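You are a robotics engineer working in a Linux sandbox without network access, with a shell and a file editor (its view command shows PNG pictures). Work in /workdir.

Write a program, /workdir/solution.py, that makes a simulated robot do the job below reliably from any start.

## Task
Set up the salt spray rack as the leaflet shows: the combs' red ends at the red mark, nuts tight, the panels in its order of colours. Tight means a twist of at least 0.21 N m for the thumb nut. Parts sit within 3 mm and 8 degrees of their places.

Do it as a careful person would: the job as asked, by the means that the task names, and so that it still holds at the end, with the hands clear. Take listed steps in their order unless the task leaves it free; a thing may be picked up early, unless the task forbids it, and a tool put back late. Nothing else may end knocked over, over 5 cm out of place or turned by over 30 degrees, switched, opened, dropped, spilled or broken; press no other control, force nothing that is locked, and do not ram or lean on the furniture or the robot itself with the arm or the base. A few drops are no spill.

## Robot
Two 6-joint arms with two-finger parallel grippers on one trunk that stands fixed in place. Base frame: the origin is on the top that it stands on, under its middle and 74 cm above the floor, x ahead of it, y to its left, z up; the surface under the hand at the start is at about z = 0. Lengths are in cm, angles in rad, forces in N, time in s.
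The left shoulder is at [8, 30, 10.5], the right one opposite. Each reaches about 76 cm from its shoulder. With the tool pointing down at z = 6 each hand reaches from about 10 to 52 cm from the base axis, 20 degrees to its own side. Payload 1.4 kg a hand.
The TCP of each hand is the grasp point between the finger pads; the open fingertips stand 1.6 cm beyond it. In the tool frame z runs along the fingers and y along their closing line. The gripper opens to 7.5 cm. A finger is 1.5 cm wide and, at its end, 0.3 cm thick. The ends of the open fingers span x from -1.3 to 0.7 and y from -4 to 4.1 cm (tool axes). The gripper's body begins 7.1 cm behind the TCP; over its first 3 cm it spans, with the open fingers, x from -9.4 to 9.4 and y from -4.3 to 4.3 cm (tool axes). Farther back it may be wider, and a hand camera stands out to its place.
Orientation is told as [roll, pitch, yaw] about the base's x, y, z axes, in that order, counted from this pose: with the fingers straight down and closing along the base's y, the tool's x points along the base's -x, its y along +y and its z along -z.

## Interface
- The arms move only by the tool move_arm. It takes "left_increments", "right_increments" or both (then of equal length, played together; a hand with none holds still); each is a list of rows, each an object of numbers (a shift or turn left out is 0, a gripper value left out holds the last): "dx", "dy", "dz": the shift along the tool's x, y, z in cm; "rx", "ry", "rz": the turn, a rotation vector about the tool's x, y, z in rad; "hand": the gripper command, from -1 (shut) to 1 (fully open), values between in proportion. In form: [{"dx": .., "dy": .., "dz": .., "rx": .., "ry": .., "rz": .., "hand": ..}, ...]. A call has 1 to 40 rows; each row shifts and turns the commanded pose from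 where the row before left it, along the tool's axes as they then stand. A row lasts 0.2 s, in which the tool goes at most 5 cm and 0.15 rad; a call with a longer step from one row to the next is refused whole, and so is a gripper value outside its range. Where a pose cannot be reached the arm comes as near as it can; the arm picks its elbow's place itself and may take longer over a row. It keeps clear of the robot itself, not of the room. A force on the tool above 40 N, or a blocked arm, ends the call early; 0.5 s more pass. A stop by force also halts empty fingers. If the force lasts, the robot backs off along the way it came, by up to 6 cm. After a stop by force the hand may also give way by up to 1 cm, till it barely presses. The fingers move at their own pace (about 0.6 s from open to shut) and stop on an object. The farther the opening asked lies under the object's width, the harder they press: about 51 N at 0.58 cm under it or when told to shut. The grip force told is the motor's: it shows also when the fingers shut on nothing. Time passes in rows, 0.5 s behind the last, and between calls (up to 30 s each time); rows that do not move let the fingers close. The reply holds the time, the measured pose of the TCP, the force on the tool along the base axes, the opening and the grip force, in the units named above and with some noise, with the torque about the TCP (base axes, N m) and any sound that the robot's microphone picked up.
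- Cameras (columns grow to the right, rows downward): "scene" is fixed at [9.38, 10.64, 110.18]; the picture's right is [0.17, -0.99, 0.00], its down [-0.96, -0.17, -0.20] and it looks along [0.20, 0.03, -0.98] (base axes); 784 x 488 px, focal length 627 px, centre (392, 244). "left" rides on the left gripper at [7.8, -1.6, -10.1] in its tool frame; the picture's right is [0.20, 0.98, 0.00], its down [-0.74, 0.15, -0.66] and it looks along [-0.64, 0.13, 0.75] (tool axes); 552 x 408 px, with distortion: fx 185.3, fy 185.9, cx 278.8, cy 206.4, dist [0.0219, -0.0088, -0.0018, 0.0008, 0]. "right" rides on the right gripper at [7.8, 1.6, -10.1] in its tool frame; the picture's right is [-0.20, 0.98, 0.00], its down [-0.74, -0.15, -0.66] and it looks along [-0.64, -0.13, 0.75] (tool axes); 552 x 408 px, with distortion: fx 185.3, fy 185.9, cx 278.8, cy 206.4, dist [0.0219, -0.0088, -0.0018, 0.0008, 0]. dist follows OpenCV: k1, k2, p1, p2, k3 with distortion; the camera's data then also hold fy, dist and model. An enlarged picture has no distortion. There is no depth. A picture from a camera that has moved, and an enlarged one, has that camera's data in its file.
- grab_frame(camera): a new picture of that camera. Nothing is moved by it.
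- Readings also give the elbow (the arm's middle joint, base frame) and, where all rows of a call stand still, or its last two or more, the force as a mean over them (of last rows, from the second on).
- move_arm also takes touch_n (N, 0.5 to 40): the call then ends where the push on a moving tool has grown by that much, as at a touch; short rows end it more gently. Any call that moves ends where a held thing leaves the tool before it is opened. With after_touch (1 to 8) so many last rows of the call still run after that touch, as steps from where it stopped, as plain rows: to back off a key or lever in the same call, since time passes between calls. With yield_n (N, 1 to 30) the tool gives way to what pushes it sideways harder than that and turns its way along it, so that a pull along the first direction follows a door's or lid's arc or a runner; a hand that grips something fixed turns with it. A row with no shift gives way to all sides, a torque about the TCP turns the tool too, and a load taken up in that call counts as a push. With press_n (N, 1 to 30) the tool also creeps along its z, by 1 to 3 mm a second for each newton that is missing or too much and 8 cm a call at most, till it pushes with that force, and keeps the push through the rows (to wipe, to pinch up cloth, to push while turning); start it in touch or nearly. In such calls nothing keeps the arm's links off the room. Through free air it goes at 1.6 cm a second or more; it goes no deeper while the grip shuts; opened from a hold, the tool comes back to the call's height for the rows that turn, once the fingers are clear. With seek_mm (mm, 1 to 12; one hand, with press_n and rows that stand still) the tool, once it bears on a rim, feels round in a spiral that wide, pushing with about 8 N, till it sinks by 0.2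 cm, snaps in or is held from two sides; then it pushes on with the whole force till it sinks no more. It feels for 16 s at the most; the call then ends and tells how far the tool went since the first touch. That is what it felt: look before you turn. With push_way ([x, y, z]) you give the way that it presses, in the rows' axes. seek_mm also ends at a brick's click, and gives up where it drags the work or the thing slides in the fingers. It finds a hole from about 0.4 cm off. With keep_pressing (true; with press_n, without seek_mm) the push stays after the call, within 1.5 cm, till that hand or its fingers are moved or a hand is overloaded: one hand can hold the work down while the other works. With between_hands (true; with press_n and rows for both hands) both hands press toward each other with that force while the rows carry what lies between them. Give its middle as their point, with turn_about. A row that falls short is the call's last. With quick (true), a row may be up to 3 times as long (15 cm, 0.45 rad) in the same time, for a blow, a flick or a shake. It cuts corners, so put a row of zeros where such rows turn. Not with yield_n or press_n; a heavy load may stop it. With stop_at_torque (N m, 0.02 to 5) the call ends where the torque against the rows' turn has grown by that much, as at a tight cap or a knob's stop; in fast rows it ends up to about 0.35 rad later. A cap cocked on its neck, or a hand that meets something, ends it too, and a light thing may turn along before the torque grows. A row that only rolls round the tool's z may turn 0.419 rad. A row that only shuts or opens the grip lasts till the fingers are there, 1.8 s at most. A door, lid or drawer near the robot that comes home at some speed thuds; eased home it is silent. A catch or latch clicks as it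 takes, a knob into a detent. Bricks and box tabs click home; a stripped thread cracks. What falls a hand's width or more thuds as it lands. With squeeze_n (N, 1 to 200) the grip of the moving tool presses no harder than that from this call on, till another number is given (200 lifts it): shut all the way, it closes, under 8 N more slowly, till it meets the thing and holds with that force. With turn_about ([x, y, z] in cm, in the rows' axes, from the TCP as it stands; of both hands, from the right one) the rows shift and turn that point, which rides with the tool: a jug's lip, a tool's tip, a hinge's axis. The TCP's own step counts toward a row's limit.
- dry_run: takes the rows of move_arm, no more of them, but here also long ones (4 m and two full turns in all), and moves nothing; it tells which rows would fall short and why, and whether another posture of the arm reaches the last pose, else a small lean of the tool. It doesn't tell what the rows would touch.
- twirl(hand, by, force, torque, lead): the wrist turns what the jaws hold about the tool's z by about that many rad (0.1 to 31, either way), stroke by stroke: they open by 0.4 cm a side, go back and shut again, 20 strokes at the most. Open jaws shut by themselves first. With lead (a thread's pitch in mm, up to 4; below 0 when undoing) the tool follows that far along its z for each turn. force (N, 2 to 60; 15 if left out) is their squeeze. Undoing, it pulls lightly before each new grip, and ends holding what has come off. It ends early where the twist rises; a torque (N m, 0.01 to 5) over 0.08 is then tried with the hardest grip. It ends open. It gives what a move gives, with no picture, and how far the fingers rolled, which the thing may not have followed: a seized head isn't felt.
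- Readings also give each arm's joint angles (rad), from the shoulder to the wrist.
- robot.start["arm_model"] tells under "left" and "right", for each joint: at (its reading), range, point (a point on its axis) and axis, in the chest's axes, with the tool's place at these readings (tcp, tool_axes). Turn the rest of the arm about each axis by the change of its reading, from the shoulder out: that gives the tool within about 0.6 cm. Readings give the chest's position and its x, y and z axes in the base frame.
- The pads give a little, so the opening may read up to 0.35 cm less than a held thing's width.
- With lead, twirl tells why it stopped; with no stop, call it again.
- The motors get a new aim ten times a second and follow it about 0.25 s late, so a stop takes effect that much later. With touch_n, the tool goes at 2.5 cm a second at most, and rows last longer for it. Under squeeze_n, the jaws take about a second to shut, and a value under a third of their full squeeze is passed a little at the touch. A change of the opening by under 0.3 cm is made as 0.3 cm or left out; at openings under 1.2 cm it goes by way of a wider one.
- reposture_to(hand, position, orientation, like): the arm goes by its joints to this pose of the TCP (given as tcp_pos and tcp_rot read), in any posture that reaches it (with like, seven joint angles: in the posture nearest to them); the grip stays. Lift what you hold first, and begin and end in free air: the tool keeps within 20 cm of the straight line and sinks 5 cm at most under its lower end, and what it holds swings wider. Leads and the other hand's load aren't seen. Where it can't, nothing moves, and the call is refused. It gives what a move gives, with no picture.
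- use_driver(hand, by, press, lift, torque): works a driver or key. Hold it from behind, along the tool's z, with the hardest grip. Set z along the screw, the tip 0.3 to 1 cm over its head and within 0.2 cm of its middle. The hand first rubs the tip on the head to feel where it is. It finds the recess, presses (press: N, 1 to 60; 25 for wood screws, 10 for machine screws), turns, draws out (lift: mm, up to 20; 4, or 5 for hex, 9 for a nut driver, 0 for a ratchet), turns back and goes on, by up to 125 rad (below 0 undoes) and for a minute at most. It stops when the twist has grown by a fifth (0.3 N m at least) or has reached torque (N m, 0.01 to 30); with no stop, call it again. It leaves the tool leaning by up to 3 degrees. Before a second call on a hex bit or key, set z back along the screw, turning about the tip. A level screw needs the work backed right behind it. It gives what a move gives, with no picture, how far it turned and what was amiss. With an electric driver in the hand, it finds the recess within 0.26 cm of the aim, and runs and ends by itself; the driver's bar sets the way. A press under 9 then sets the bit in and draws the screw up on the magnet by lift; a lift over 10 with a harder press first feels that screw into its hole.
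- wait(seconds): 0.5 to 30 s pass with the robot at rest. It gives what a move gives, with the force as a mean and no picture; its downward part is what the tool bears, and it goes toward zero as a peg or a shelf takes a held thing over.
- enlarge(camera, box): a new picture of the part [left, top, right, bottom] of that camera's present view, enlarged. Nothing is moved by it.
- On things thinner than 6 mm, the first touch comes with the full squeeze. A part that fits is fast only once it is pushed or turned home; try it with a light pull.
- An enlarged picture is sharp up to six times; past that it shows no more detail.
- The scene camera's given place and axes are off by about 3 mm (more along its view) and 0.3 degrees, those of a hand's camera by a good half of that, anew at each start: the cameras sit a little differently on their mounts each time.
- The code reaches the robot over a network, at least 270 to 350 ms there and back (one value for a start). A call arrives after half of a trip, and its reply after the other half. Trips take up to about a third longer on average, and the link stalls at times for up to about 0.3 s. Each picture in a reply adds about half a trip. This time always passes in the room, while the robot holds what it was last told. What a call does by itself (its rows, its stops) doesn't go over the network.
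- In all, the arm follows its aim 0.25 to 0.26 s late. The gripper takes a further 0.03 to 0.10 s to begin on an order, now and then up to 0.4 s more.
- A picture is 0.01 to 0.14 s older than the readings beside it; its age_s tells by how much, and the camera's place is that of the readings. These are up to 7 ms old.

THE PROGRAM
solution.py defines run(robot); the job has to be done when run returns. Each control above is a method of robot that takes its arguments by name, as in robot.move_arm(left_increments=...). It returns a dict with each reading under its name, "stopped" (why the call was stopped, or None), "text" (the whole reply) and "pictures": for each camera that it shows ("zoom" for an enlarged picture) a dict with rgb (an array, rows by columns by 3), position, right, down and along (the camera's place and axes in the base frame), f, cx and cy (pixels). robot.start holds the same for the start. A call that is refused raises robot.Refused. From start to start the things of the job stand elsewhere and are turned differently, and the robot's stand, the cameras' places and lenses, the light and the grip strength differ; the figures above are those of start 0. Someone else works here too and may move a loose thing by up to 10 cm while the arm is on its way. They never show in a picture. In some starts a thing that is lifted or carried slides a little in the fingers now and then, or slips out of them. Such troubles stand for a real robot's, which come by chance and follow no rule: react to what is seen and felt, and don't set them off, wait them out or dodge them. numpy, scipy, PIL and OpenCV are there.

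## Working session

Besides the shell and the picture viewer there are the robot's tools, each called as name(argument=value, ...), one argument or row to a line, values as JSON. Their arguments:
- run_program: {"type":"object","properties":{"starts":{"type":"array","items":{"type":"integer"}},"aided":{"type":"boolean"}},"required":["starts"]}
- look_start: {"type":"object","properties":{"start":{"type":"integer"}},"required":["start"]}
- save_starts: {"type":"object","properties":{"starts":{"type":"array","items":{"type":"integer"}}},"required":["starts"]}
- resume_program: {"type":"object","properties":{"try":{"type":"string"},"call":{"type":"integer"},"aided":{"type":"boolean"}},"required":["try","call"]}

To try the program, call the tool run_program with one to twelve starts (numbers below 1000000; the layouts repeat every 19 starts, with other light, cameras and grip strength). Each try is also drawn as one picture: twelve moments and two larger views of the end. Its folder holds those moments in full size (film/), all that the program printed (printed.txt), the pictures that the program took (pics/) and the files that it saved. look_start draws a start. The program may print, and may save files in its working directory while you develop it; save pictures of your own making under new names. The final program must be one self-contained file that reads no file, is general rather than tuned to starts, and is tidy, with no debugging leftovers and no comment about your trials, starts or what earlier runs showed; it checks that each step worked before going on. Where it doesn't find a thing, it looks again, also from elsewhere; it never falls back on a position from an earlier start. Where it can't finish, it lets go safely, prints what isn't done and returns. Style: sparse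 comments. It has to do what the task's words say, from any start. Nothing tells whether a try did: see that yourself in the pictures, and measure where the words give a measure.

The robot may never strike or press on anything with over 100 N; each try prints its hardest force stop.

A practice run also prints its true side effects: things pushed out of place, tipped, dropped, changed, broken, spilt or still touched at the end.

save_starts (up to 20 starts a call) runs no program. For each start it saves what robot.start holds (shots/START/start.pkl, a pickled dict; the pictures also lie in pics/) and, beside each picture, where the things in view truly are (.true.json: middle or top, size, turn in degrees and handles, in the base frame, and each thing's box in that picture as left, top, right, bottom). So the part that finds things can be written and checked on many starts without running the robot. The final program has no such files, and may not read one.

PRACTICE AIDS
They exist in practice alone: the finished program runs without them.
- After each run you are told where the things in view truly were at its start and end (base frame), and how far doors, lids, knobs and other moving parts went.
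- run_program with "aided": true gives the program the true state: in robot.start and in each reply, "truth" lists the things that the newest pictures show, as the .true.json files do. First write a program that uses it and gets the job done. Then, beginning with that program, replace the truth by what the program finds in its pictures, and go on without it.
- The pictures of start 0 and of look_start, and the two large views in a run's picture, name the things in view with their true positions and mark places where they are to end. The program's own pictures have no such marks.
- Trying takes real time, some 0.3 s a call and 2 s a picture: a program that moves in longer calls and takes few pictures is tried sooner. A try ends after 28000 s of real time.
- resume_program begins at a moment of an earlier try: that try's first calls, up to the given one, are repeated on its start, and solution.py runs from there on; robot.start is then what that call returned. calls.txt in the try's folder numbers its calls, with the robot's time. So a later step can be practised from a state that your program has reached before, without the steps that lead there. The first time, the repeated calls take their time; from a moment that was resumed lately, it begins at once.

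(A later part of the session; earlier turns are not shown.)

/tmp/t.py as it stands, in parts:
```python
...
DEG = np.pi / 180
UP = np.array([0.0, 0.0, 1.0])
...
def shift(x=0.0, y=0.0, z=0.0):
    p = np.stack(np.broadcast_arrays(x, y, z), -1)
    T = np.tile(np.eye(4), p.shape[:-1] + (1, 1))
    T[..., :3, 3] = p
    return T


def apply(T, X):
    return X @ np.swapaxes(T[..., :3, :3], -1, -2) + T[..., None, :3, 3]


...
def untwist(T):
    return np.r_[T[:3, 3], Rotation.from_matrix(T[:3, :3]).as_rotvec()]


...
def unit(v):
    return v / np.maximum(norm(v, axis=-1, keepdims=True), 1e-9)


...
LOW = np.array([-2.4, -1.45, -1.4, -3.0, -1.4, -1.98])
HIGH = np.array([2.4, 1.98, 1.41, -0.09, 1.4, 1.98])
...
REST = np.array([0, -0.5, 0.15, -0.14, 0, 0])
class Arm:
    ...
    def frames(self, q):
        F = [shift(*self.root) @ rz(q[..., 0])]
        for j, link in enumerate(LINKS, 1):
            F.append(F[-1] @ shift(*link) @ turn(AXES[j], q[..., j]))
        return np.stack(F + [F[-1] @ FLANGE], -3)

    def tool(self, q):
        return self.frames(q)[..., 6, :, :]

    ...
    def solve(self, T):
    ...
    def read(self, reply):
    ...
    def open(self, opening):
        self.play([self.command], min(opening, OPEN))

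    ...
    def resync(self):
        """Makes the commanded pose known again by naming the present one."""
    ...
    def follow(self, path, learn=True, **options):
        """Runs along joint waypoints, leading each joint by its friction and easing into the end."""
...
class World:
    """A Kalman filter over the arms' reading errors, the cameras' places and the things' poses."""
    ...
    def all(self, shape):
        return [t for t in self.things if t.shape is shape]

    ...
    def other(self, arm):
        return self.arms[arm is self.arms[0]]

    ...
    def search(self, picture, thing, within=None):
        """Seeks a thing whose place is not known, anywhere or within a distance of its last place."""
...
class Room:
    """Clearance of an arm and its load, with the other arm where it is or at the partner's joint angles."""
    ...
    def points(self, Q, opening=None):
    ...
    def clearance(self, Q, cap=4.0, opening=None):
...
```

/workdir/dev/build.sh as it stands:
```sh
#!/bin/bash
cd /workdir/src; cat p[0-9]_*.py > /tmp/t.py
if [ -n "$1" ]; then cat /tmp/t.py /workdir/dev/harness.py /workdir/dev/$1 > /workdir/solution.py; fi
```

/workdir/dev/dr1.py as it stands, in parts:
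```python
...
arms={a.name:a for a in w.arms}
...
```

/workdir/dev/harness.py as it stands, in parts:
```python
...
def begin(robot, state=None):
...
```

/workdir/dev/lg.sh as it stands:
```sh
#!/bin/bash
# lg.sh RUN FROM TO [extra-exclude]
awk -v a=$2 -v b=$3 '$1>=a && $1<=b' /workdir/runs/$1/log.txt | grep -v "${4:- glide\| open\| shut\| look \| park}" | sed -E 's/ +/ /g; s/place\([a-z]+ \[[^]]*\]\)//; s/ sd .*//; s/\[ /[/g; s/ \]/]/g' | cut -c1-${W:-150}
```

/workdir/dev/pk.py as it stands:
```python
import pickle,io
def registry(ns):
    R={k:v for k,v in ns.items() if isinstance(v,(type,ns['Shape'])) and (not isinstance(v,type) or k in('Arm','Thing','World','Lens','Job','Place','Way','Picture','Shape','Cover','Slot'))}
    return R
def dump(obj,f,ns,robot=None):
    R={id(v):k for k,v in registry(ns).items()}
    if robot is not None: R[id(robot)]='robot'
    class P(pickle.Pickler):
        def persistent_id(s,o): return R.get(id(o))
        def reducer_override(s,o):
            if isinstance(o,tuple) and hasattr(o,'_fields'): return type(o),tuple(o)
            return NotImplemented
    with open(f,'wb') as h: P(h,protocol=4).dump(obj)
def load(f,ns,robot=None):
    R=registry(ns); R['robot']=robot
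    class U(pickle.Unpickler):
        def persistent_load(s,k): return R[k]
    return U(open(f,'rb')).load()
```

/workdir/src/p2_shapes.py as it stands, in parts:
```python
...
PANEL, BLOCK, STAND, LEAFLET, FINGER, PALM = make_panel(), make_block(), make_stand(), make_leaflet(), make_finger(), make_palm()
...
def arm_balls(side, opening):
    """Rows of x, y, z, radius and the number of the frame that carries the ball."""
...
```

```bash
cd /workdir/dev; W=130 ./lg.sh 034_start27 50 130 ' open\| shut\| look \| park' | grep "settle\|glide" | tr '\n' ';' ; echo; W=150 ./lg.sh 034_start27 260 2000 ' open\| shut\| look \| park\| settle\| watch\| touch' | grep -n "" | tail -n +25 | head -110 | cut -d: -f2-
```

```text
 55 87s glide right [23.8 -19.81 5.19] [34. -2. 33. -28. -0. 39.]; 59 91s settle 0.56; 61 91s settle 0.91; 73 108s settle 2.20; 85 123s settle 1.91; 98 137s settle 0.74; 108 150s settle 0.66; 115 158s settle 0.68; 120 164s settle 0.57;
 806 999s leave right comb8 
 807 1002s let_go right comb8
 810 1005s glide right [24.03 -19.5 7.91] [35. 0. 25. -18. -2. 38.]
 812 1005s deliver* [comb7] 
 812 1005s plan comb7 [2.32 way(0.2 left f46 t0 o3.2) [[0. 0. 0.]]]
 812 1005s pick* comb7 way(0.2 left f46 t0 o3.2)
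 814 1012s travel right [23.83 -29.46 25.21] [-0. -29. 8. -8. 0. 0.]
 814 1012s grasp comb7 way(0.2 left f46 t0 o3.2)
 817 1019s travel left [43.58 8.07 9.43] [-29. 34. -24. -20. -19. -66.]
 821 1025s glide left [43.1 6.19 4.19] [-32. 36. -15. -31. -19. -64.]
 823 1027s glide left [43.06 5.52 2.77] [-32. 37. -14. -33. -19. -63.]
 828 1034s glide left [42.97 5.77 4.86] [-32. 37. -18. -27. -18. -64.]
 828 1034s check_hold left
 829 1034s plan comb7 [6.13 way(0.0 left f46 t0 o0.0) [place(None [45.17 11.83 0.]) [0. 0. 0.]]]
 829 1034s set_down* comb7 place(None [45.17 11.83 0.]) [0. 0. 0.]
 829 1034s bring left comb7 place(None [45.17 11.83 0.]) [0. 0. 0.]
 831 1043s travel left [43.27 10.89 6.44] [-28. 24. -2. -37. 13. 61.]
 834 1046s glide left [43.4 10.74 3.26] [-28. 26. 3. -45. 13. 61.]
 835 1048s glide left [43.75 10.66 3.01] [-28. 26. 4. -46. 13. 61.]
 836 1049s let_go left comb7
 839 1053s glide left [42.33 10.42 5.37] [-29. 23. 2. -40. 14. 62.]
 840 1053s plan comb7 [2.71 way(0.6 left f33 t0 o3.2) [[0. 0. 0.]]]
 840 1053s pick* comb7 way(0.6 left f33 t0 o3.2)
 840 1053s grasp comb7 way(0.6 left f33 t0 o3.2)
 843 1058s travel left [40.84 8.13 9.14] [-35. 30. -17. -20. 18. 67.]
 847 1062s glide left [42.46 9.09 4.29] [-33. 32. -9. -31. 18. 64.]
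 849 1065s glide left [42.87 9.47 2.77] [-32. 33. -7. -34. 18. 63.]
 852 1069s glide left [42.59 9.65 4.62] [-32. 33. -11. -29. 18. 63.]
 852 1069s check_hold left
 853 1069s plan comb7 [2.61 way(0.0 left f33 t0 o0.0) [[0. 0. 0.]]]
 853 1069s insert* comb7  [0. 0. 0.]
 853 1069s bring left comb7  [0. 0. 0.]
 855 1076s travel left [20.69 -15. 8.5] [-71. 44. -39. -21. -12. -36.]
 860 1082s glide left [20.49 -15.35 4.41] [-71. 43. -29. -31. -13. -36.]
 860 1082s enter left comb7  .
 901 1135s push_home left comb7  .
 902 1137s glide left [20.43 -15.29 4.25] [-71. 43. -28. -32. -13. -36.]
 904 1137s leave left comb7 
 905 1139s let_go left comb7
 908 1143s glide left [20.79 -14.23 6.39] [-70. 42. -31. -26. -13. -37.]
 910 1143s deliver* [bar11 bar12] 
 910 1143s plan bar11 [3.37 way(1.3 right f208 t0 o4.0) [[0. 0. 0.]]]
 910 1143s plan bar12 [2.46 way(0.3 right f208 t0 o4.0) [[0. 0. 0.]]]
 910 1143s pick* bar12 way(0.3 right f208 t0 o4.0)
 912 1152s travel left [23.83 30.61 24.38] [-0. -29. 8. -8. 0. 0.]
 912 1152s grasp bar12 way(0.3 right f208 t0 o4.0)
 915 1158s travel right [21.39 -48.57 8.93] [-54. 5. 17. -19. -0. -36.]
 919 1162s glide right [21.31 -48.57 3.41] [-54. 9. 26. -30. -0. -36.]
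 920 1162s found bar12 [20.68 -53.5 0.5]
 923 1166s glide right [21.47 -48.56 5.43] [-54. 7. 23. -26. -0. -36.]
 923 1166s grasp TROUBLE the bar is not where it was
 923 1166s pick TROUBLE the bar is not where it was
 923 1166s recover
 923 1166s plan bar11 [3.45 way(0.7 right f247 t3 o4.0) [[0. 0. 0.]]]
 923 1166s plan bar12 [4.47 way(0.6 right f58 t3 o4.0) [[0. 0. 0.]]]
 923 1166s pick* bar11 way(0.7 right f247 t3 o4.0)
 923 1166s grasp bar11 way(0.7 right f247 t3 o4.0)
 926 1173s travel right [25.68 -69.23 9.05] [-64. 39. -32. -11. 19. 68.]
 930 1178s glide right [27.38 -69.17 3.73] [-61. 41. -24. -22. 18. 67.]
 932 1180s glide right [27.99 -69.05 2.33] [-61. 42. -22. -25. 18. 66.]
 939 1190s glide right [27.95 -69.08 5.16] [-60. 43. -30. -17. 17. 66.]
 939 1190s check_hold right
 940 1190s plan bar11 [2.94 way(0.0 right f247 t0 o0.0) [[0. 0. 0.]]]
 940 1190s insert* bar11  [0. 0. 0.]
 940 1190s bring right bar11  [0. 0. 0.]
 942 1199s travel right [25.02 -5.81 11.01] [49. 5. 12. -22. -16. -64.]
 946 1204s glide right [25.06 -5.64 7.51] [50. 6. 19. -30. -16. -65.]
 946 1204s enter right bar11  .
 951 1209s push_home right bar11  .
 953 1212s glide right [25.2 -5.75 5.41] [50. 7. 22. -35. -16. -65.]
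 955 1214s glide right [25.22 -5.73 4.44] [50. 8. 24. -37. -16. -65.]
 956 1214s leave right bar11 
 957 1216s let_go right bar11
 960 1220s glide right [24.06 -5.49 7.81] [52. 5. 19. -29. -16. -67.]
 961 1220s deliver* [bar12] 
 961 1220s plan bar12 [8.02 way(1.3 right f386 t3 o5.0) [[0. 0. 0.]]]
 961 1220s pick* bar12 way(1.3 right f386 t3 o5.0)
 961 1220s grasp bar12 way(1.3 right f386 t3 o5.0)
 964 1229s travel right [20.81 -56.14 8.98] [-58. 20. -2. -15. -1. -7.]
 968 1234s glide right [20.73 -56.33 3.4] [-59. 22. 8. -27. -1. -7.]
 971 1236s glide right [20.96 -56.19 1.87] [-59. 23. 10. -30. -1. -6.]
 975 1242s glide right [20.96 -56.36 4.78] [-59. 22. 5. -23. -2. -7.]
 975 1242s check_hold right
 976 1242s plan bar12 [6.46 way(0.0 right f386 t0 o0.0) [[0. 0. 0.]]]
 976 1242s insert* bar12  [0. 0. 0.]
 976 1242s bring right bar12  [0. 0. 0.]
 978 1247s travel right [20.62 -33.12 10.89] [-16. -14. 30. -13. 2. -1.]
 982 1251s glide right [20.67 -33.16 7.22] [-16. -11. 37. -21. 3. -1.]
 982 1251s enter right bar12  .
 997 1269s push_home right bar12  .
 999 1272s glide right [20.66 -33.03 5.05] [-16. -11. 41. -27. 3. -1.]
1000 1274s glide right [20.58 -33.02 4.34] [-16. -10. 43. -29. 3. -1.]
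1003 1276s glide right [20.56 -33.04 4.36] [-16. -12. 44. -30. 3. -1.]
1004 1276s draw_out right bar12  0.50
1006 1280s glide right [20.86 -33.08 7.55] [-16. -12. 36. -21. 3. -1.]
1006 1280s enter right bar12  .
1027 1307s push_home right bar12  .
1029 1310s glide right [20.5 -32.97 5.13] [-16. -14. 43. -28. 3. -1.]
1031 1312s glide right [20.51 -33.01 4.7] [-17. -13. 43. -29. 3. -1.]
1033 1315s glide right [20.63 -33.02 4.92] [-16. -14. 43. -29. 3. -1.]
1034 1315s draw_out right bar12  0.50
1036 1318s glide right [21.17 -33.09 8.65] [-16. -14. 35. -20. 3. -1.]
1036 1318s enter right bar12  .
1158 1452s push_home right bar12  .
1160 1455s glide right [20.55 -32.99 5.23] [-16. -15. 43. -29. 3. -1.]
1161 1455s glide TROUBLE the right arm would fall short
1161 1455s push_home TROUBLE the right arm would fall short
1161 1455s draw_out right bar12  1.20
1163 1459s glide right [21.14 -33.2 9.7] [-16. -16. 34. -18. 3. -1.]
1163 1459s insert TROUBLE the right arm would fall short
```

```bash
cd /workdir/dev; W=150 ./lg.sh 034_start27 975 1036 ' open\| shut\| look \| park\| settle' | cut -c1-120; W=110 ./lg.sh 034_start27 1163 2000 ' open\| shut\| look \| park\| settle\| watch\| touch\|glide\|travel\|enter\|bring\|grasp ' | head -40; export OMP_NUM_THREADS=1; python lk.py 034_start27 980 983 1001 1003
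```

```text
 975 1242s glide right [20.96 -56.36 4.78] [-59. 22. 5. -23. -2. -7.]
 975 1242s check_hold right
 976 1242s plan bar12 [6.46 way(0.0 right f386 t0 o0.0) [[0. 0. 0.]]]
 976 1242s insert* bar12  [0. 0. 0.]
 976 1242s bring right bar12  [0. 0. 0.]
 978 1247s travel right [20.62 -33.12 10.89] [-16. -14. 30. -13. 2. -1.]
 980 1247s = watch True [0.32 -0.06 6.45] [0.99 -1.02 0.04]
 982 1251s glide right [20.67 -33.16 7.22] [-16. -11. 37. -21. 3. -1.]
 982 1251s enter right bar12  .
 983 1251s = watch True [0.07 0.06 2.83] [-0.8 -0.36 0.05]
 991 1261s = watch True [-0.02 0.29 3.04] [2.08 0.16 -0.01]
 997 1269s touch -0.56 [0.03 -0.14 1.63] [-4.74 0.33 -0.15] aim [0. 0. 0.]
 997 1269s push_home right bar12  .
 999 1272s glide right [20.66 -33.03 5.05] [-16. -11. 41. -27. 3. -1.]
1000 1274s glide right [20.58 -33.02 4.34] [-16. -10. 43. -29. 3. -1.]
1001 1274s = watch True [-0.05 -0.07 0.18] [-2.98 0.03 -0.23]
1003 1276s glide right [20.56 -33.04 4.36] [-16. -12. 44. -30. 3. -1.]
1004 1276s = watch True [-0.05 -0.08 0.16] [-2.48 -0.01 -0.21]
1004 1276s draw_out right bar12  0.50
1006 1280s glide right [20.86 -33.08 7.55] [-16. -12. 36. -21. 3. -1.]
1006 1280s enter right bar12  .
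1007 1280s = watch True [-0.04 0.24 3.32] [-3.05 -0.17 -0.31]
1017 1293s = watch True [-0.02 0.07 2.93] [1.06 -0.07 0.]
1027 1307s touch -0.64 [-0.03 -0.23 1.51] [-5.48 0.21 0.24] aim [0. 0. 0.]
1027 1307s push_home right bar12  .
1029 1310s glide right [20.5 -32.97 5.13] [-16. -14. 43. -28. 3. -1.]
1031 1312s glide right [20.51 -33.01 4.7] [-17. -13. 43. -29. 3. -1.]
1032 1312s = watch True [-0.07 -0.1 0.54] [-2.05 0.12 -0.28]
1033 1315s glide right [20.63 -33.02 4.92] [-16. -14. 43. -29. 3. -1.]
1034 1315s = watch True [-0.07 0.01 0.7] [-1.37 0.19 -0.42]
1034 1315s draw_out right bar12  0.50
1036 1318s glide right [21.17 -33.09 8.65] [-16. -14. 35. -20. 3. -1.]
1036 1318s enter right bar12  .
1163 1459s insert TROUBLE the right arm would fall short
1163 1459s recover
1164 1460s plan bar12 [12.04 way(0.0 right f386 t0 o0.0) [place(None [8.25 -10.77 0.]) [0. 0. 0.5]]]
1164 1460s set_down* bar12 place(None [8.25 -10.77 0.]) [0. 0. 0.5]
1172 1473s let_go right bar12
1176 1476s plan bar12 [3.90 way(0.6 right f385 t0 o4.0) [[0. 0. 0.]]]
1176 1476s pick* bar12 way(0.6 right f385 t0 o4.0)
1201 1504s pick TROUBLE the fingers do not get round the bar
1201 1504s recover
1201 1504s plan bar12 [3.60 way(0.4 right f385 t0 o4.0) [[0. 0. 0.]]]
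1201 1504s pick* bar12 way(0.4 right f385 t0 o4.0)
1220 1526s pick TROUBLE the fingers do not get round the bar
1220 1526s recover
1220 1526s plan bar12 [4.02 way(0.6 right f28 t3 o4.0) [[0. 0. 0.]]]
1220 1526s pick* bar12 way(0.6 right f28 t3 o4.0)
1239 1546s check_hold right
1240 1546s plan bar12 [3.02 way(0.0 right f28 t0 o0.0) [[0. 0. 0.]]]
1240 1546s insert* bar12  [0. 0. 0.]
1261 1572s push_home right bar12  .
1264 1574s push_home TROUBLE the right arm would fall short
1264 1574s draw_out right bar12  1.20
1266 1577s insert TROUBLE the right arm would fall short
1266 1577s recover
1267 1578s plan bar12 [9.45 way(0.0 right f28 t0 o0.0) [place(None [11.32 -8.21 0.]) [0. 0. 0.5]]]
1267 1578s set_down* bar12 place(None [11.32 -8.21 0.]) [0. 0. 0.5]
1275 1591s let_go right bar12
1279 1594s plan bar12 [4.04 way(0.9 right f385 t3 o4.0) [[0. 0. 0.]]]
1279 1594s pick* bar12 way(0.9 right f385 t3 o4.0)
1295 1613s check_hold right
1296 1613s plan bar12 NoneTraceback (most recent call last):
  File "/workdir/dev/lk.py", line 19, in <module>
    raw=a.endswith('r'); n=int(a.rstrip('rb')); j,p=picture(run,n)
                                                    ~~~~~~~^^^^^^^
  File "/workdir/dev/lk.py", line 11, in picture
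    j=state(run,n); w=j.world; d=data(run,n)
  File "/workdir/dev/lk.py", line 4, in state
    j=pk.load(f'../runs/{run}/st/look{n}.pkl',vars(TT)); j.world.P=j.world.P.astype(float); return j
  File "/workdir/dev/pk.py", line 18, in load
    return U(open(f,'rb')).load()
             ~~~~^^^^^^^^
FileNotFoundError: [Errno 2] No such file or directory: '../runs/034_start27/st/look1003.pkl'
```

View /workdir/view/s.png

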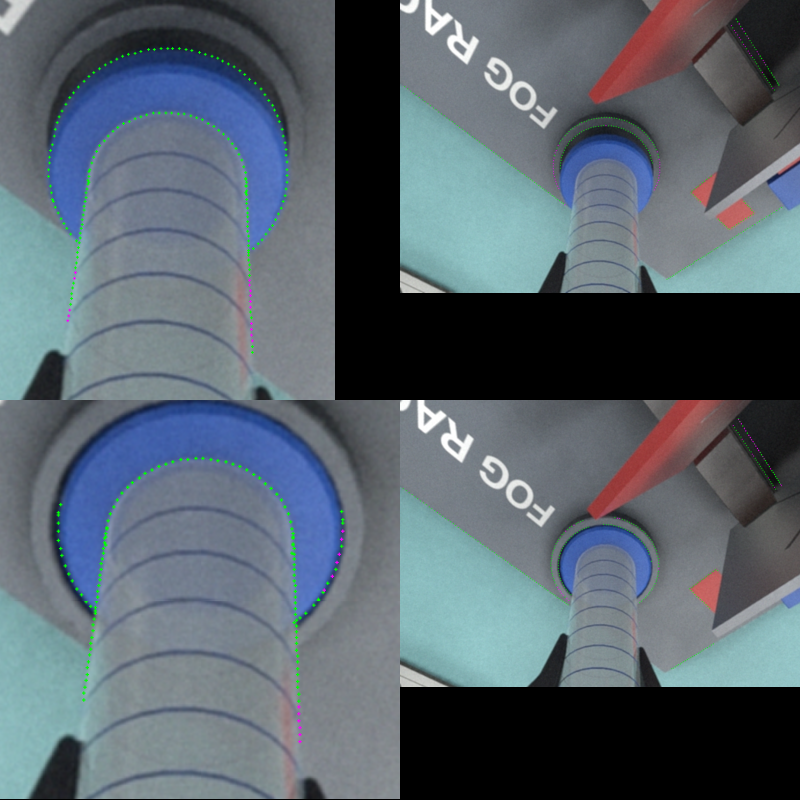

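```bash
cd /workdir/dev; cat > e24.py <<'E'
def rows_to(arm, Q):
    T = arm.tool(np.vstack([arm.command, Q])); D = [untwist(d) for d in inv(T[:-1]) @ T[1:]]
    return [dict(zip(("dx", "dy", "dz", "rx", "ry", "rz"), map(float, d))) for d in D]
def run(robot):
    job = begin(robot); job.world.surveyed = True
    for a in job.arms: a.resync(); a.follow([a.q + [0, -0.15, -0.1, 0, 0, 0], REST])
    out = []; rng = np.random.default_rng(2); t0 = _time.time()
    rooms = {a: Room(job.world, a) for a in job.arms}
    for a in job.arms: a.errors[:] = 0
    while len(out) < 1500 and _time.time() - t0 < 900:
        arm = job.arms[len(out) % 2]; room = rooms[arm]
        kind = rng.choice(3, p=[0.6, 0.25, 0.15]); centre = [arm.root, np.zeros(3), job.world.other(arm).root][kind]
        Q = rng.uniform(LOW, HIGH, (6000, 6)); Q[:, 3] = np.clip(rng.normal(size=6000) * rng.choice([0.25, 0.7]) - Q[:, 1] - Q[:, 2], -9, 9)
        Q[:, 4] *= rng.choice([0.3, 1]); Q[:, 0] = np.clip(Q[:, 0], -1.95, 1.95)
        T = arm.tool(Q); p = T[:, :3, 3]
        ok = (Q > LOW + 0.05).all(1) & (Q < HIGH - 0.05).all(1) & (p[:, 2] > 1.5) & (p[:, 2] < rng.choice([8, 20])) & (norm(p[:, :2] - centre[:2], axis=1) < 22) & (p[:, 0] > -5)
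        Q, T = Q[ok][:40], T[ok][:40]
        if not len(Q): continue
        c = room.clearance(Q); good = np.flatnonzero((c < -1) & (c > -6))
        if not len(good): continue
        q, T = Q[good[0]], T[good[0]]
        away = unit(np.r_[unit(T[:2, 3] - centre[:2]), 0] + rng.normal(size=3) * 0.4 * [1, 1, 0] + UP * rng.uniform(0, 0.5))
        P, r = arm.solve(shift(*(away[:, None] * np.linspace(14, 0, 29))) @ T)
        if r.min() < 0.03 or (P < LOW).any() or (P > HIGH).any(): continue
        high = P[0] + [0, -0.25, -0.25, 0, 0, 0]
        first = np.vstack([np.linspace(arm.command, high, 9)[1:], np.linspace(high, P[0], 4)[1:-1]])
        if room.clearance(np.vstack([first, P[:1]])).min() < 2.5: continue
        Q = np.vstack([first, P])
        try: r = robot.dry_run(**{arm.name + '_increments': rows_to(arm, Q)})
        except robot.Refused as e: continue
        out.append((arm.name, Q, r['text'], job.world.other(arm).q))
    _pickle.dump(out, open('dry.pkl', 'wb'))
    print(len(out), _time.time() - t0)
    for o in out[:6]: print(o[2][:300])
E
./build.sh e24.py; cat dr1.py
```

```text
import pickle,re,sys
exec(open('/tmp/t.py').read())
np.set_printoptions(precision=2, suppress=True, linewidth=200)
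d=pickle.load(open('/workdir/runs/031_start10/dry.pkl','rb'))
import glob
st=pickle.load(open(glob.glob('/workdir/shots/*/start.pkl')[0],'rb'))
class R: start=st
w=World(R()); w.surveyed=True; w.table=[-100,100]
arms={a.name:a for a in w.arms}
for a in w.arms: a.errors[:]=0
out=[]
for name,Q,text,oq in d:
    a=arms[name]; w.other(a).q=oq
    room=Room(w,a)
    room.solids=room.solids[:2]
    c=room.clearance(Q,8.0)
    m=re.search(r'short: row (\d+).*?\(row \d+: ([^;]*);',text)
    if m:
        k=int(m.group(1))-1
        out.append((c[k], name,m.group(2),k,(Q[k]/DEG).round(), c[max(k-1,0)], c[:k+1].min()))
    else: out.append((c.min(),name,'ok'))
import collections
print(collections.Counter(o[2] for o in out))
for o in sorted([o for o in out if o[2]!='ok'],key=lambda o:-o[6])[:60]: print('%.1f'%o[0],*o[1:5],'%.1f %.1f'%o[5:])
print(np.percentile([o[0] for o in out if o[2]=='ok'],[0,1,5,10,25]))
```

run_program(
  starts=[0],
)

```text
start 0: the program ran to its end; ended at 754 s after 1506 calls; force stops 0; side effects: none; picture: runs/035_start0/film.png
truly, at the start (base frame, cm): rack base middle [27.7, 18.2, 2.5], turned -94.0 degrees; slotted comb middle [46.6, 37.8, 1.6], turned -103.0 degrees; clamp bar middle [34.9, -20.7, 0.5], turned 171.0 degrees; slotted comb middle [43.9, -2.0, 1.6], turned -90.0 degrees; clamp bar middle [6.5, -9.2, 0.5], turned 108.0 degrees; silver test panel middle [21.2, 47.1, 5.6], turned -61.0 degrees; red test panel middle [15.3, 57.6, 5.6], turned -61.0 degrees; gold test panel middle [25.1, 40.2, 5.6], turned -61.0 degrees; blue test panel middle [17.3, 54.1, 5.6], turned -61.0 degrees; black test panel middle [23.0, 43.9, 5.6], turned -61.0 degrees; green test panel middle [19.2, 50.6, 5.6], turned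 -61.0 degrees; fog cylinder middle [16.8, -8.6, 5.0], turned 79.0 degrees; fog funnel middle [37.3, -7.1, 4.7], turned 45.0 degrees; fog cylinder middle [25.6, -15.8, 5.0], turned 75.0 degrees; fog funnel middle [31.6, -30.7, 3.9], turned -169.0 degrees; thumb nut middle [23.7, -4.1, 0.8], turned -50.0 degrees
truly, at the end (base frame, cm): rack base middle [27.7, 18.2, 2.5], turned -94.0 degrees; slotted comb middle [46.6, 37.8, 1.6], turned -103.0 degrees; clamp bar middle [34.9, -20.7, 0.5], turned 171.0 degrees; slotted comb middle [43.9, -2.0, 1.6], turned -90.0 degrees; clamp bar middle [6.5, -9.2, 0.5], turned 108.0 degrees; silver test panel middle [21.2, 47.1, 5.6], turned -61.0 degrees; red test panel middle [15.3, 57.6, 5.6], turned -61.0 degrees; gold test panel middle [25.1, 40.2, 5.6], turned -61.0 degrees; blue test panel middle [17.3, 54.1, 5.6], turned -61.0 degrees; black test panel middle [23.0, 43.9, 5.6], turned -61.0 degrees; green test panel middle [19.2, 50.6, 5.6], turned -61.0 degrees; fog cylinder middle [16.8, -8.6, 5.0], turned 79.0 degrees; fog funnel middle [37.3, -7.1, 4.7], turned 45.0 degrees; fog cylinder middle [25.6, -15.8, 5.0], turned 75.0 degrees; fog funnel middle [31.6, -30.7, 3.9], turned -169.0 degrees; thumb nut middle [23.7, -4.1, 0.8], turned -50.0 degrees
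1500 629.9221351146698
left hand would fall short: row 33, 34, 35, 36, 37, 38, 39 (row 33: the arm would meet the robot's body; short by 0.6 cm and 0.0 rad; no clear posture reaches the last pose from here)
every row is in reach
left hand would fall short: row 30, 31, 32, 33, 34, 35, 36, 37, 38, 39 (row 30: the arm would meet the robot's body; short by 0.3 cm and 0.0 rad; no clear posture reaches the last pose from here)
right hand would fall short: row 36, 37, 38, 39 (row 36: the arm would meet the robot's body; short by 0.5 cm and 0.0 rad; no clear posture reaches the last pose from here; it does with the tool turned by [-0.209, 0.157, -0.035] rad about the base axes)
left hand would fall short: row 27, 28, 29, 30, 31, 32, 33, 34, 35, 36, 37, 38, 39 (row 27: the arm would meet the robot's body; short by 0.6 cm and 0.0 rad; no clear posture reaches the last pose from here)
right hand would fall short: row 37, 38, 39 (row 37: the arm would meet the robot's body; short by 0.7 cm and 0.0 rad; no clear posture reaches the last pose from here)
```

```bash
cd /workdir/dev; export OMP_NUM_THREADS=1 OPENBLAS_NUM_THREADS=1; cat > dr4.py <<'E'
import pickle,re,sys,glob,collections
exec(open('/tmp/t.py').read())
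np.set_printoptions(precision=2, suppress=True, linewidth=200)
d=pickle.load(open('/workdir/runs/035_start0/dry.pkl','rb'))
st=pickle.load(open('/workdir/shots/0/start.pkl','rb'))
class R: start=st
w=World(R()); w.surveyed=True; w.table=[-100,100]
arms={a.name:a for a in w.arms}
for a in w.arms: a.errors[:]=0
S=[]
for name,Q,text,oq in d:
    a=arms[name]
    m=re.search(r'short: row (\d+).*?\(row \d+: ([^;]*);',text)
    k=int(m.group(1))-1 if m else None
    S.append((a,Q,k,m.group(2) if m else 'ok',oq))
if __name__=='__main__':
  print(collections.Counter((s[3],s[2] is not None and s[2]<11) for s in S))
  res=collections.defaultdict(list)
  for a,Q,k,why,oq in S:
    if k is not None and k<11: continue
    w.other(a).q=oq; room=Room(w,a); room.solids=room.solids[:3]
    q=Q[k if k is not None else -1]; p=a.tool(q)[:3,3]
    kind=np.argmin([norm(p[:2]-c[:2]) for c in (a.root,np.zeros(3),w.other(a).root)])
    X,F=room.points(q); 
    c=room.clearance(q,8.0)[0]
    res[kind,why].append(c)
  for k,v in sorted(res.items()): print(k,len(v),np.percentile(v,[0,5,25,50,75,95,100]))
E
python dr4.py
```

```text
Counter({("the arm would meet the robot's body", False): 1280, ('ok', False): 198, ('the arm would meet the other arm', False): 20, ("the arm can't take that pose from this posture", True): 1, ("the arm would meet the robot's body", True): 1})
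(np.int64(0), 'ok') 85 [-5.13 -2.58 -1.65 -1.32 -1.03  3.17  6.64]
(np.int64(0), "the arm would meet the robot's body") 1025 [-3.3  -1.77 -0.96 -0.38  0.66  1.98  4.88]
(np.int64(1), 'ok') 89 [-5.67 -3.63 -1.94 -1.56 -1.13  2.81  4.91]
(np.int64(1), "the arm would meet the robot's body") 237 [-5.9  -3.33 -2.44 -1.9  -1.34 -0.    3.3 ]
(np.int64(2), 'ok') 24 [-5.02 -3.06 -2.18 -1.92 -1.41 -1.18 -1.15]
(np.int64(2), 'the arm would meet the other arm') 20 [-4.52 -4.28 -2.8  -1.6  -0.29  1.46  1.67]
(np.int64(2), "the arm would meet the robot's body") 18 [-2.05 -1.67 -1.12  0.03  0.93  2.63  3.61]
```

```bash
cd /workdir/dev; export OMP_NUM_THREADS=1 OPENBLAS_NUM_THREADS=1; cat > dr5.py <<'E'
from dr4 import *
from scipy.optimize import least_squares
B,O=[],[]
for a,Q,k,why,oq in S:
    if k is not None and k<11: continue
    q=Q[k if k is not None else -1]; p=a.tool(q)[:3,3]
    kind=np.argmin([norm(p[:2]-c[:2]) for c in (a.root,np.zeros(3),w.other(a).root)])
    if kind!=0: continue
    m=np.array([a.side,1,1,1,a.side,a.side])   # mirror to left
    if k is None: O.append(q*m)
    else: B.append((Q[k]+Q[k-1])/2*m)
B,O=np.array(B),np.array(O); a=arms['left']
balls=arm_balls(1,7.5); hand=balls[balls[:,4]==6]; nf=len(FINGER.balls)
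grp=np.array([0 if b[2]>-2 else 1 for b in hand[:2*nf]]+[2]*12+[3]*3+[4]*3+[5])
def seg(Y,a,b):
    t=np.clip(((Y-a)*(b-a)).sum(-1)/((b-a)**2).sum(-1),0,1); return norm(Y-a-t[...,None]*(b-a),axis=-1),t
if __name__=='__main__':
  F=a.frames(B); Y=apply(F[:,6],hand[:,:3])
  d0,t0=seg(Y,a.root*[1,1,0],a.root); d1,t1=seg(Y,F[:,1,None,:3,3],F[:,2,None,:3,3])
  D=np.stack([d0-5.4-hand[:,3],d1-3.9-hand[:,3]],1)
  res=collections.defaultdict(list)
  for n in range(len(B)):
    e,i=np.unravel_index(D[n].argmin(),D[n].shape); res[int(e),int(grp[i])].append((D[n].min(),Y[n,i,2],(t0,t1)[e][n,i]))
    if D[n].min()>2: print((B[n]/DEG).round(),e,grp[i],hand[i,:3],D[n].min().round(1),apply(inv(F[n,0]),Y[n,i:i+1])[0]) if n%3==0 else 0
  for k,v in sorted(res.items()): v=np.array(v); print(k,len(v),np.percentile(v[:,0],[0,5,25,50,75,95,100]),'z',np.percentile(v[:,1],[5,50,95]),'t',np.percentile(v[:,2],[5,50,95]))
E
python dr5.py
```

```text
[103. -25.  71. -57. -40.  73.] 1 3 [ -4.4   0.  -17. ] 4.5 [13.61  0.24  3.65]
[ 61. -18.  51. -29.  23. -33.] 1 5 [  8.8  -1.7 -11. ] 2.5 [4.91 7.42 7.27]
[-74. -36.  59. -38.   8.  54.] 1 1 [ 0.    4.95 -5.6 ] 3.2 [10.01  0.95 -2.  ]
[ 71. -20.  50. -25.  16.  82.] 1 1 [ 0.    4.95 -5.6 ] 3.0 [10.11 -0.46 -0.64]
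[-38. -16.  45. -17.   0.  71.] 1 1 [ 0.1   4.75 -4.3 ] 2.6 [ 8.97 -2.58  0.67]
[ 84. -19.  51. -32.  -1.  48.] 1 1 [ 0.    4.95 -5.6 ] 3.8 [10.78 -0.08 -1.25]
[-62. -34.  61. -36.  20. -72.] 0 1 [-2.93 -4.95 -5.6 ] 3.4 [ 9.34  3.63 -2.49]
[ 84. -27.  54. -35.   3.  49.] 1 1 [ 0.    4.95 -5.6 ] 3.8 [10.75  0.56 -1.37]
[-38. -20.  55. -29. -12.  74.] 1 1 [-2.93  4.95 -5.6 ] 3.1 [ 9.59 -2.42 -1.83]
[ 71. -18.  48. -26.  17. -39.] 1 1 [ 0.   -4.95 -5.6 ] 3.3 [10.07  2.24  0.26]
[-92. -20.  47. -23.  10. -52.] 1 1 [ 0.   -4.95 -5.6 ] 2.8 [9.51 2.24 1.2 ]
[-39. -22.  47. -15.   0.  87.] 1 1 [-3.26  4.75 -4.3 ] 2.2 [ 8.94 -0.77  0.99]
[ 72. -22.  46. -24.   3.  28.] 1 5 [  8.8  -1.7 -11. ] 3.3 [ 6.05 -7.4   6.58]
[-53.   6.  36. -15.  -7. -39.] 1 5 [  8.8  -1.7 -11. ] 3.6 [10.55  6.29  6.9 ]
[-49. -42.  68. -75.   2.   1.] 0 5 [  8.8  -1.7 -11. ] 2.3 [10.1  -1.76 -4.36]
[ 89. -34.  53. -26.  11.  93.] 1 1 [-2.93  4.95 -5.6 ] 2.7 [9.77 0.5  0.61]
[ 68. -30.  53. -24.  12.  94.] 1 1 [-2.93  4.95 -5.6 ] 2.2 [9.22 0.63 0.19]
[ 46. -40.  61. -33.  32. -35.] 0 5 [  8.8  -1.7 -11. ] 2.2 [0.46 8.19 5.86]
[-93.   8.  39. -19.  15. -38.] 0 0 [ 0.55 -3.9   1.5 ] 4.9 [ 9.27  4.74 -6.58]
[-79. -24.  48. -27. -12. -65.] 1 1 [ 0.   -4.95 -5.6 ] 3.6 [10.66 -0.47  0.54]
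[-67. -50.  67. -39.  31. 101.] 1 3 [ -4.4    0.   -13.75] 3.0 [10.56  1.5   6.33]
[ 87. -16.  45. -24.  -7. -67.] 1 1 [ 0.   -4.95 -5.6 ] 4.2 [11.29  0.74  0.74]
[ 63. -27.  64. -41.  57. -84.] 1 3 [ -4.4    0.   -13.75] 5.1 [13.72  2.41  4.54]
[105. -10.  52. -21.  30. -45.] 1 1 [ 0.   -4.95 -5.6 ] 2.3 [7.18 5.23 0.33]
[-20. -28.  69. -48. -40.  56.] 1 3 [ -4.4    0.   -13.75] 3.9 [13.2  -1.84  2.29]
[-42. -17.  45. -15. -26. -86.] 1 1 [ 0.   -4.95 -5.6 ] 2.5 [ 9.33 -1.15  1.67]
[-79. -33.  54. -31. -18. -70.] 1 1 [ 0.   -4.95 -5.6 ] 2.9 [ 9.91 -1.04 -0.31]
[ 82.  -6.  41. -19.  -9.  31.] 1 1 [ 0.2   4.55 -2.8 ] 4.4 [10.91 -0.73 -1.6 ]
[-67. -36.  62. -37.  17. -64.] 0 1 [ 0.   -4.95 -5.6 ] 2.8 [ 8.04  4.93 -2.32]
[122. -30.  50. -25.  -8.  33.] 1 1 [ 0.    4.95 -5.6 ] 2.0 [9.03 0.11 1.01]
[ 94. -24.  52. -26.  -2. -94.] 1 1 [-4.4  -4.95 -5.6 ] 2.9 [10.03 -0.02 -0.43]
[104. -17.  47. -25.  -8.  57.] 1 1 [ 0.    4.95 -5.6 ] 3.6 [10.33 -2.57  0.44]
[105.   0.  59. -48. -46.  22.] 1 5 [  8.8  -1.7 -11. ] 3.7 [ 7.32 -8.61  4.3 ]
[-72. -25.  48. -21.  -1. -67.] 1 1 [ 0.   -4.95 -5.6 ] 2.2 [8.9  1.82 1.7 ]
[ 71. -19.  49. -24.  12. -65.] 1 1 [-1.47 -4.95 -5.6 ] 3.3 [9.93 2.74 0.36]
[-80.  -6.  54. -34.  33. -70.] 0 1 [-5.87 -4.95 -5.6 ] 5.5 [11.56  3.49 -4.64]
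[102. -26.  60. -40. -23.  55.] 0 1 [ 0.    4.95 -5.6 ] 3.8 [ 9.11 -4.97 -2.93]
[ 77. -29.  57. -33.  15. -65.] 1 1 [-1.47 -4.95 -5.6 ] 3.4 [ 9.61  3.38 -1.53]
[-49. -15.  45. -15.  11.  86.] 1 1 [-1.02  4.75 -4.3 ] 2.6 [ 9.41 -0.77  0.21]
[-32.  -6.  45. -18.  -9.  67.] 1 1 [-1.47  4.95 -5.6 ] 3.6 [10.33 -2.44  0.55]
[ 82.   3.  36. -15.   6. -53.] 0 0 [ 0.55 -3.9   1.5 ] 5.4 [10.4   3.57 -5.1 ]
(0, 0) 13 [-0.2  -0.08  0.32  0.68  1.9   5.09  5.45] z [3.12 4.8  7.13] t [0.3  0.46 0.68]
(0, 1) 54 [-0.94 -0.43  0.62  1.01  1.54  3.47  5.47] z [ 4.12  7.93 12.73] t [0.39 0.75 1.  ]
(0, 2) 6 [-0.18 -0.13  0.03  0.16  0.38  0.42  0.43] z [ 8.68 10.49 11.94] t [0.83 1.   1.  ]
(0, 3) 1 [2.12 2.12 2.12 2.12 2.12 2.12 2.12] z [18. 18. 18.] t [1. 1. 1.]
(0, 4) 5 [-1.65 -1.47 -0.73 -0.59 -0.5  -0.4  -0.37] z [11.62 13.15 13.96] t [1. 1. 1.]
(0, 5) 213 [-2.69 -1.7  -1.01 -0.66 -0.32  2.07  3.82] z [ 4.13 10.63 14.81] t [0.39 1.   1.  ]
(1, 0) 3 [0.22 0.26 0.4  0.59 0.63 0.67 0.68] z [10.09 10.72 11.31] t [0. 0. 0.]
(1, 1) 339 [-0.06  0.42  0.7   0.94  1.36  3.28  4.58] z [ 8.75 10.94 12.91] t [0. 0. 0.]
(1, 2) 5 [-0.32 -0.29 -0.14  0.07  0.83  1.5   1.66] z [10.28 11.38 11.9 ] t [0. 0. 0.]
(1, 3) 13 [-0.3  -0.26 -0.09  1.74  3.26  4.72  5.09] z [12.97 13.84 16.68] t [0. 0. 0.]
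(1, 5) 373 [-2.02 -1.73 -1.11 -0.66 -0.37  0.31  3.7 ] z [10.6  16.2  20.15] t [0.   0.18 0.34]
```

```bash
cd /workdir/dev; export OMP_NUM_THREADS=1 OPENBLAS_NUM_THREADS=1; cat > dr6.py <<'E'
from dr4 import *
from scipy.optimize import least_squares
def seg(Y,a,b):
    t=np.clip(((Y-a)*(b-a)).sum(-1)/((b-a)**2).sum(-1),0,1); return norm(Y-a-t[...,None]*(b-a),axis=-1)
data=[]
for a,Q,k,why,oq in S:
    if k is not None and k<11 or 'other' in why: continue
    data.append((a,Q[-1] if k is None else (Q[k]+Q[k-1])/2,k is not None))
hit=np.array([x[2] for x in data]); nf=len(FINGER.balls)
Y=[];E=[]
for a,q,h in data:
    b=arm_balls(a.side,7.5); F=a.frames(q); m=[1,a.side,1]
    Y.append(apply(F[b[:,4].astype(int)],b[:,None,:3])[:,0]*m); E.append(np.array([F[1,:3,3],F[2,:3,3]])*m)
Y,E=np.array(Y),np.array(E); r=b[:,3]; link=b[:,4]
grp=np.array([0 if x[2]>-2 else 1 for x in b[:2*nf]]+[2]*12+[3]*3+[4]*3+[5]+[6]*3+[7]*6+[8]*5)
def boxd(Y,c,h): d=np.abs(Y-c)-h; return norm(np.maximum(d,0),axis=-1)+np.minimum(d.max(-1),0)
def cyl(Y,c,R,top): d=np.stack([norm(Y[...,:2]-c,axis=-1)-R,Y[...,2]-top],-1); return norm(np.maximum(d,0),axis=-1)+np.minimum(d.max(-1),0)
names='col_r col_top sh_r up_r px py pz pole_r pole_top pole2_r g1 g2 g3 g4 g5 g6 g7 g0'.split()
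x0=np.array([5.4,6,5,3.9,3.7,10.2,0.8,5.6,9,4.5]+[0]*8)
def parts(x):
    g=np.r_[x[17],x[10:17],0][grp]+r; own=np.where(link==6,0,99)
    A=np.abs(Y*[1,1,1])*0+Y; M=Y*[1,-1,1]
    D=[cyl(Y,[6,30],x[0],x[1])+own, norm(Y-E[:,:1],axis=-1)-x[2]+own, seg(Y,E[:,:1],E[:,1:])-x[3]+own,
       np.minimum(boxd(Y,[6,30,0],x[4:7])+own,boxd(M,[6,30,0],x[4:7])), cyl(Y,[0,0],x[7],x[8]), seg(Y,np.array([0,0,9.]),np.array([-22,0,60.]))-x[9], cyl(M,[6,30],x[0],x[1])]
    return np.stack(D,1)-g
def res(x):
    c=parts(x).min((1,2)); return np.r_[np.where(hit,c,np.minimum(c-0.2,0)),0.05*(x-x0)]
if __name__=='__main__':
  x=x0.copy(); x[10]=x[17]=1; x[14]=-0.6
  x=least_squares(res,x,loss='soft_l1',f_scale=0.3,diff_step=1e-3).x
  print({n:round(float(v),2) for n,v in zip(names,x)})
  D=parts(x); c=D.min((1,2)); print(np.percentile(c[hit],[0,1,5,25,50,75,95,99,100]),np.percentile(c[~hit],[0,5,25]))
  R=collections.defaultdict(list)
  for n in np.flatnonzero(hit): e,i=np.unravel_index(D[n].argmin(),D[n].shape); R[int(e),int(grp[i])].append(c[n])
  for k,v in sorted(R.items()): print(k,len(v),np.percentile(v,[0,5,50,95,100]))
  for n in np.argsort(-c*hit)[:22]: e,i=np.unravel_index(D[n].argmin(),D[n].shape); a,q,_=data[n]; print('%.1f'%c[n],a.name,(q/DEG).round(),e,grp[i],Y[n,i],a.tool(q)[:3,3])
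E
python dr6.py
```

```text
{'col_r': 5.86, 'col_top': 6.01, 'sh_r': 6.17, 'up_r': 5.4, 'px': 5.08, 'py': 11.82, 'pz': 6.91, 'pole_r': 5.65, 'pole_top': 8.58, 'pole2_r': 3.76, 'g1': -1.42, 'g2': -1.89, 'g3': -1.76, 'g4': -1.31, 'g5': -2.57, 'g6': -5.29, 'g7': -0.16, 'g0': -1.42}
[-1.81 -1.   -0.65 -0.26  0.    0.29  0.79  1.19  4.96] [-1.23 -0.36  0.46]
(0, 1) 2 [0.26 0.27 0.4  0.53 0.55]
(0, 5) 5 [-0.59 -0.53 -0.04  0.07  0.1 ]
(1, 0) 8 [-0.63 -0.5  -0.17 -0.04  0.01]
(1, 1) 308 [-0.91 -0.45  0.    0.62  1.08]
(1, 2) 14 [-0.52 -0.45 -0.1   0.27  0.59]
(1, 3) 10 [-0.8  -0.8  -0.56  0.39  0.41]
(1, 4) 70 [-1.22 -0.62  0.09  0.69  0.94]
(1, 5) 246 [-0.78 -0.5  -0.04  0.53  1.65]
(2, 4) 9 [-1.14 -1.11 -0.41  0.6   0.67]
(2, 5) 201 [-0.95 -0.71  0.04  1.05  1.26]
(3, 0) 120 [-0.93 -0.58  0.05  0.7   0.97]
(3, 1) 53 [-0.74 -0.6  -0.05  0.69  1.15]
(3, 4) 2 [-0.84 -0.82 -0.65 -0.48 -0.46]
(3, 5) 31 [-1.81 -0.76  0.08  0.43  0.61]
(4, 0) 34 [-1.14 -0.81  0.03  1.09  1.15]
(4, 1) 56 [-1.17 -0.96  0.02  0.99  3.64]
(4, 2) 4 [-0.41 -0.35  0.66  1.68  1.74]
(4, 3) 1 [2.17 2.17 2.17 2.17 2.17]
(4, 5) 10 [-1.25 -1.06  0.52  0.91  0.95]
(5, 0) 8 [-0.78 -0.57  0.21  0.73  0.8 ]
(5, 1) 41 [-1.   -0.88 -0.11  0.46  4.96]
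(5, 2) 9 [-0.52 -0.43  0.11  0.97  1.23]
(5, 3) 7 [-0.32 -0.23  1.05  1.67  1.76]
(5, 4) 3 [-1.66 -1.63 -1.37 -0.28 -0.16]
(5, 5) 27 [-0.63 -0.4   0.01  0.46  0.81]
(5, 7) 1 [0. 0. 0. 0. 0.]
5.0 right [105. -13.  29. -20. -55.  16.] 5 1 [ 4.75  3.78 17.23] [15.05 -8.53 19.36]
3.6 right [104. -12.  46. -36. -59. -62.] 4 1 [6.7  5.96 9.43] [13.56 -8.75  8.44]
2.2 left [-97.  -2.  60. -79.  53. -84.] 4 3 [ 5.62  7.4  10.7 ] [18.96  4.51  6.02]
1.8 left [-92.  19.  29. -12.  23. -80.] 5 3 [ 4.84  2.58 15.71] [15.88 10.92  4.9 ]
1.7 right [ 98.  -7.  58. -72. -45.  50.] 4 2 [6.82 2.88 7.34] [17.04 -6.14  4.73]
1.6 left [-94.   7.  43. -30.  46.  25.] 1 5 [ 4.33 20.42 10.12] [15.47 14.    4.11]
1.5 left [-88.  11.  32. -55.  28. -61.] 4 1 [ 6.87 -0.75  3.75] [18.41 -0.45  3.63]
1.5 right [101.  -6.  40. -58. -59.  88.] 5 3 [ 0.81  4.49 21.52] [16.95  0.54 16.76]
1.4 right [109. -16.  41. -78. -53.  12.] 5 3 [-0.5   3.87 25.5 ] [ 9.29  3.15 17.55]
1.3 left [-88.   5.  45. -98.   5. -92.] 4 2 [ 4.54 -5.3   8.07] [ 13.56 -12.04   6.01]
1.3 right [ 28. -19.  53. -35. -34.  19.] 2 5 [12.29 32.65 15.93] [ 22.62 -32.92   6.21]
1.2 right [102.  -9.  33. -25. -15.  13.] 5 2 [-0.72  4.71 14.9 ] [  7.11 -10.44   8.83]
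1.2 left [-45. -32.  54. -34.  19. -25.] 2 5 [12.06 31.84 15.35] [20.92 25.37  6.36]
1.2 right [ 29. -11.  47. -30. -23.  16.] 2 5 [13.17 30.76 16.67] [ 21.65 -30.09   5.31]
1.2 left [-99.  -4.  47. -64.  55. -19.] 4 1 [ 6.37 -1.73  7.94] [16.36  4.05  8.29]
1.2 right [ 97. -25.  49. -31. -20.  20.] 2 5 [10.14 25.42 16.7 ] [ 11.15 -15.12   7.  ]
1.2 left [-65.   5.  39. -62. -49. -58.] 4 0 [5.54 0.1  3.37] [ 9.44 -1.52  3.3 ]
1.2 left [-64.  -7.  62. -24.  44. -41.] 3 1 [12.01 24.56  3.03] [20.92 30.72  7.03]
1.1 right [-128.  -38.   51.  -26.   -4.   30.] 2 5 [ 0.59 28.05 16.47] [ -4.13 -37.81   7.31]
1.1 right [ 12. -25.  51. -27.  -4.  30.] 2 5 [10.19 34.66 16.24] [ 18.18 -30.85   5.14]
1.1 left [ -6. -31.  47. -15. -32. -53.] 1 5 [10.48 34.68 15.19] [15.87 23.18  8.88]
1.1 left [-71.  15.  22. -14. -15.  81.] 4 0 [5.02 2.24 3.27] [5.47 5.61 5.76]
```

```bash
cd /workdir/dev; n=$(grep "TROUBLE" ../runs/034_start25/log.txt | grep "fall short" | head -1 | awk '{print $1}'); W=130 ./lg.sh 034_start25 $((n-110)) $((n+2)) ' open\| shut\| look \| park' | head -50; grep -n "^ *$((n-1))\b\|^ *$((n-2))\b\|^ *$((n-3))\b\|^ *$((n))\b" ../runs/034_start25/calls.txt | cut -c1-200
```

```text
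1130 1718s = watch True [0.26 -0.01 3.21] [-0.14 -0.1 -0.61]
1136 1728s settle 0.53
1137 1728s = watch True [-0.19 0.07 2.87] [0.63 -0.4 0.63]
1143 1738s settle 0.52
1145 1740s touch -0.59 [0.01 -0.2 1.82] [-2.33 1.1 -0.69] aim [0. 0. 0.]
1145 1740s push_home left silver panel17  .
1147 1742s glide left [26.57 29.13 11.99] [-16. -16. 31. -25. 21. 18.]
1148 1744s glide left [26.6 29.38 11.22] [-16. -16. 32. -27. 21. 17.]
1148 1744s line_up left silver panel17  .
1149 1744s = watch True [0. -0.27 0.22] [-0.18 0.52 -0.31]
1150 1747s settle 0.43
1151 1747s = watch True [0.01 -0. 0.25] [0.31 0.55 -0.13]
1153 1750s = watch True [-0.04 -0.1 -0.11] [-0.67 1.18 -0.4]
1153 1750s leave left silver panel17 
1154 1752s let_go left silver panel17
1157 1756s glide left [25.72 28.14 14.14] [-21. -16. 26. -18. 22. 21.]
1158 1756s = watch True [-0.07 -0.12 -0.01] [-0.34 2.8 -0.06]
1158 1756s deliver* [cylinder5 cylinder6] 
1158 1756s plan cylinder5 [0.34 way(0.1 left f37 t21 o4.9) [[0. 0. 0.]]]
1158 1756s plan cylinder6 [3.33 way(0.1 right f12 t1 o4.9) [place(None [19.38 -1.82 0.]) [0. 0. 0.]]]
1158 1756s pick* cylinder5 way(0.1 left f37 t21 o4.9)
1158 1756s grasp cylinder5 way(0.1 left f37 t21 o4.9)
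1161 1763s travel left [14.19 17.19 14.44] [-55. -27. 30. -14. -2. 13.]
1165 1768s glide left [14.9 16.38 8.82] [-54. -25. 41. -27. -2. 12.]
1168 1771s glide left [15.23 16.24 7.36] [-53. -24. 44. -31. -2. 12.]
1168 1771s settle 0.89
1171 1776s glide left [15.23 16.15 10.29] [-54. -25. 38. -24. -2. 11.]
1171 1776s check_hold left
1172 1776s plan cylinder5 [0.33 way(0.0 left f37 t0 o0.0) [[0. 0. 0.]]]
1172 1776s insert* cylinder5  [0. 0. 0.]
1172 1776s bring left cylinder5  [0. 0. 0.]
1174 1783s travel left [35.83 30.62 13.15] [1. 6. 6. -21. -7. -26.]
1175 1783s found stand13 [35.58 -13.36 0.]
1176 1783s = watch True [-0.18 -0.02 4.5] [0.37 0.29 0.]
1178 1788s glide left [35.77 30.53 9.71] [1. 6. 13. -29. -8. -25.]
1178 1788s enter left cylinder5  .
1179 1788s = watch True [-0.09 0.09 1.1] [0.24 0.08 -0.]
1185 1798s settle 0.98
1187 1800s touch -0.49 [-0.03 -0.02 0.03] [-0.92 -0. 0.] aim [0. 0. 0.]
1187 1800s push_home left cylinder5  .
1189 1802s glide left [35.79 30.56 8.68] [1. 6. 15. -31. -8. -25.]
1190 1802s = watch True [-0.03 -0.12 0.05] [-1.06 0.47 0.]
1190 1802s leave left cylinder5 
1191 1804s let_go left cylinder5
1194 1808s glide left [35.01 30.72 11.9] [2. 4. 10. -24. -8. -26.]
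1195 1808s = watch True [-0.04 -0.14 0.07] [-1.32 0.46 0.]
1195 1808s deliver* [cylinder6] 
1195 1808s plan cylinder6 [1.58 way(0.1 right f19 t16 o4.9) [[0. 0. 0.]]]
1195 1808s pick* cylinder6 way(0.1 right f19 t16 o4.9)
1197 1813s travel left [23.38 30.49 24.44] [-1. -29. 8. -8. 1. 1.]
1237:1237 1869.8 s move_arm
1238:1238 1870.1 s dry_run
1239:1239 1871.7 s move_arm
1240:1240 1872.0 s dry_run
```

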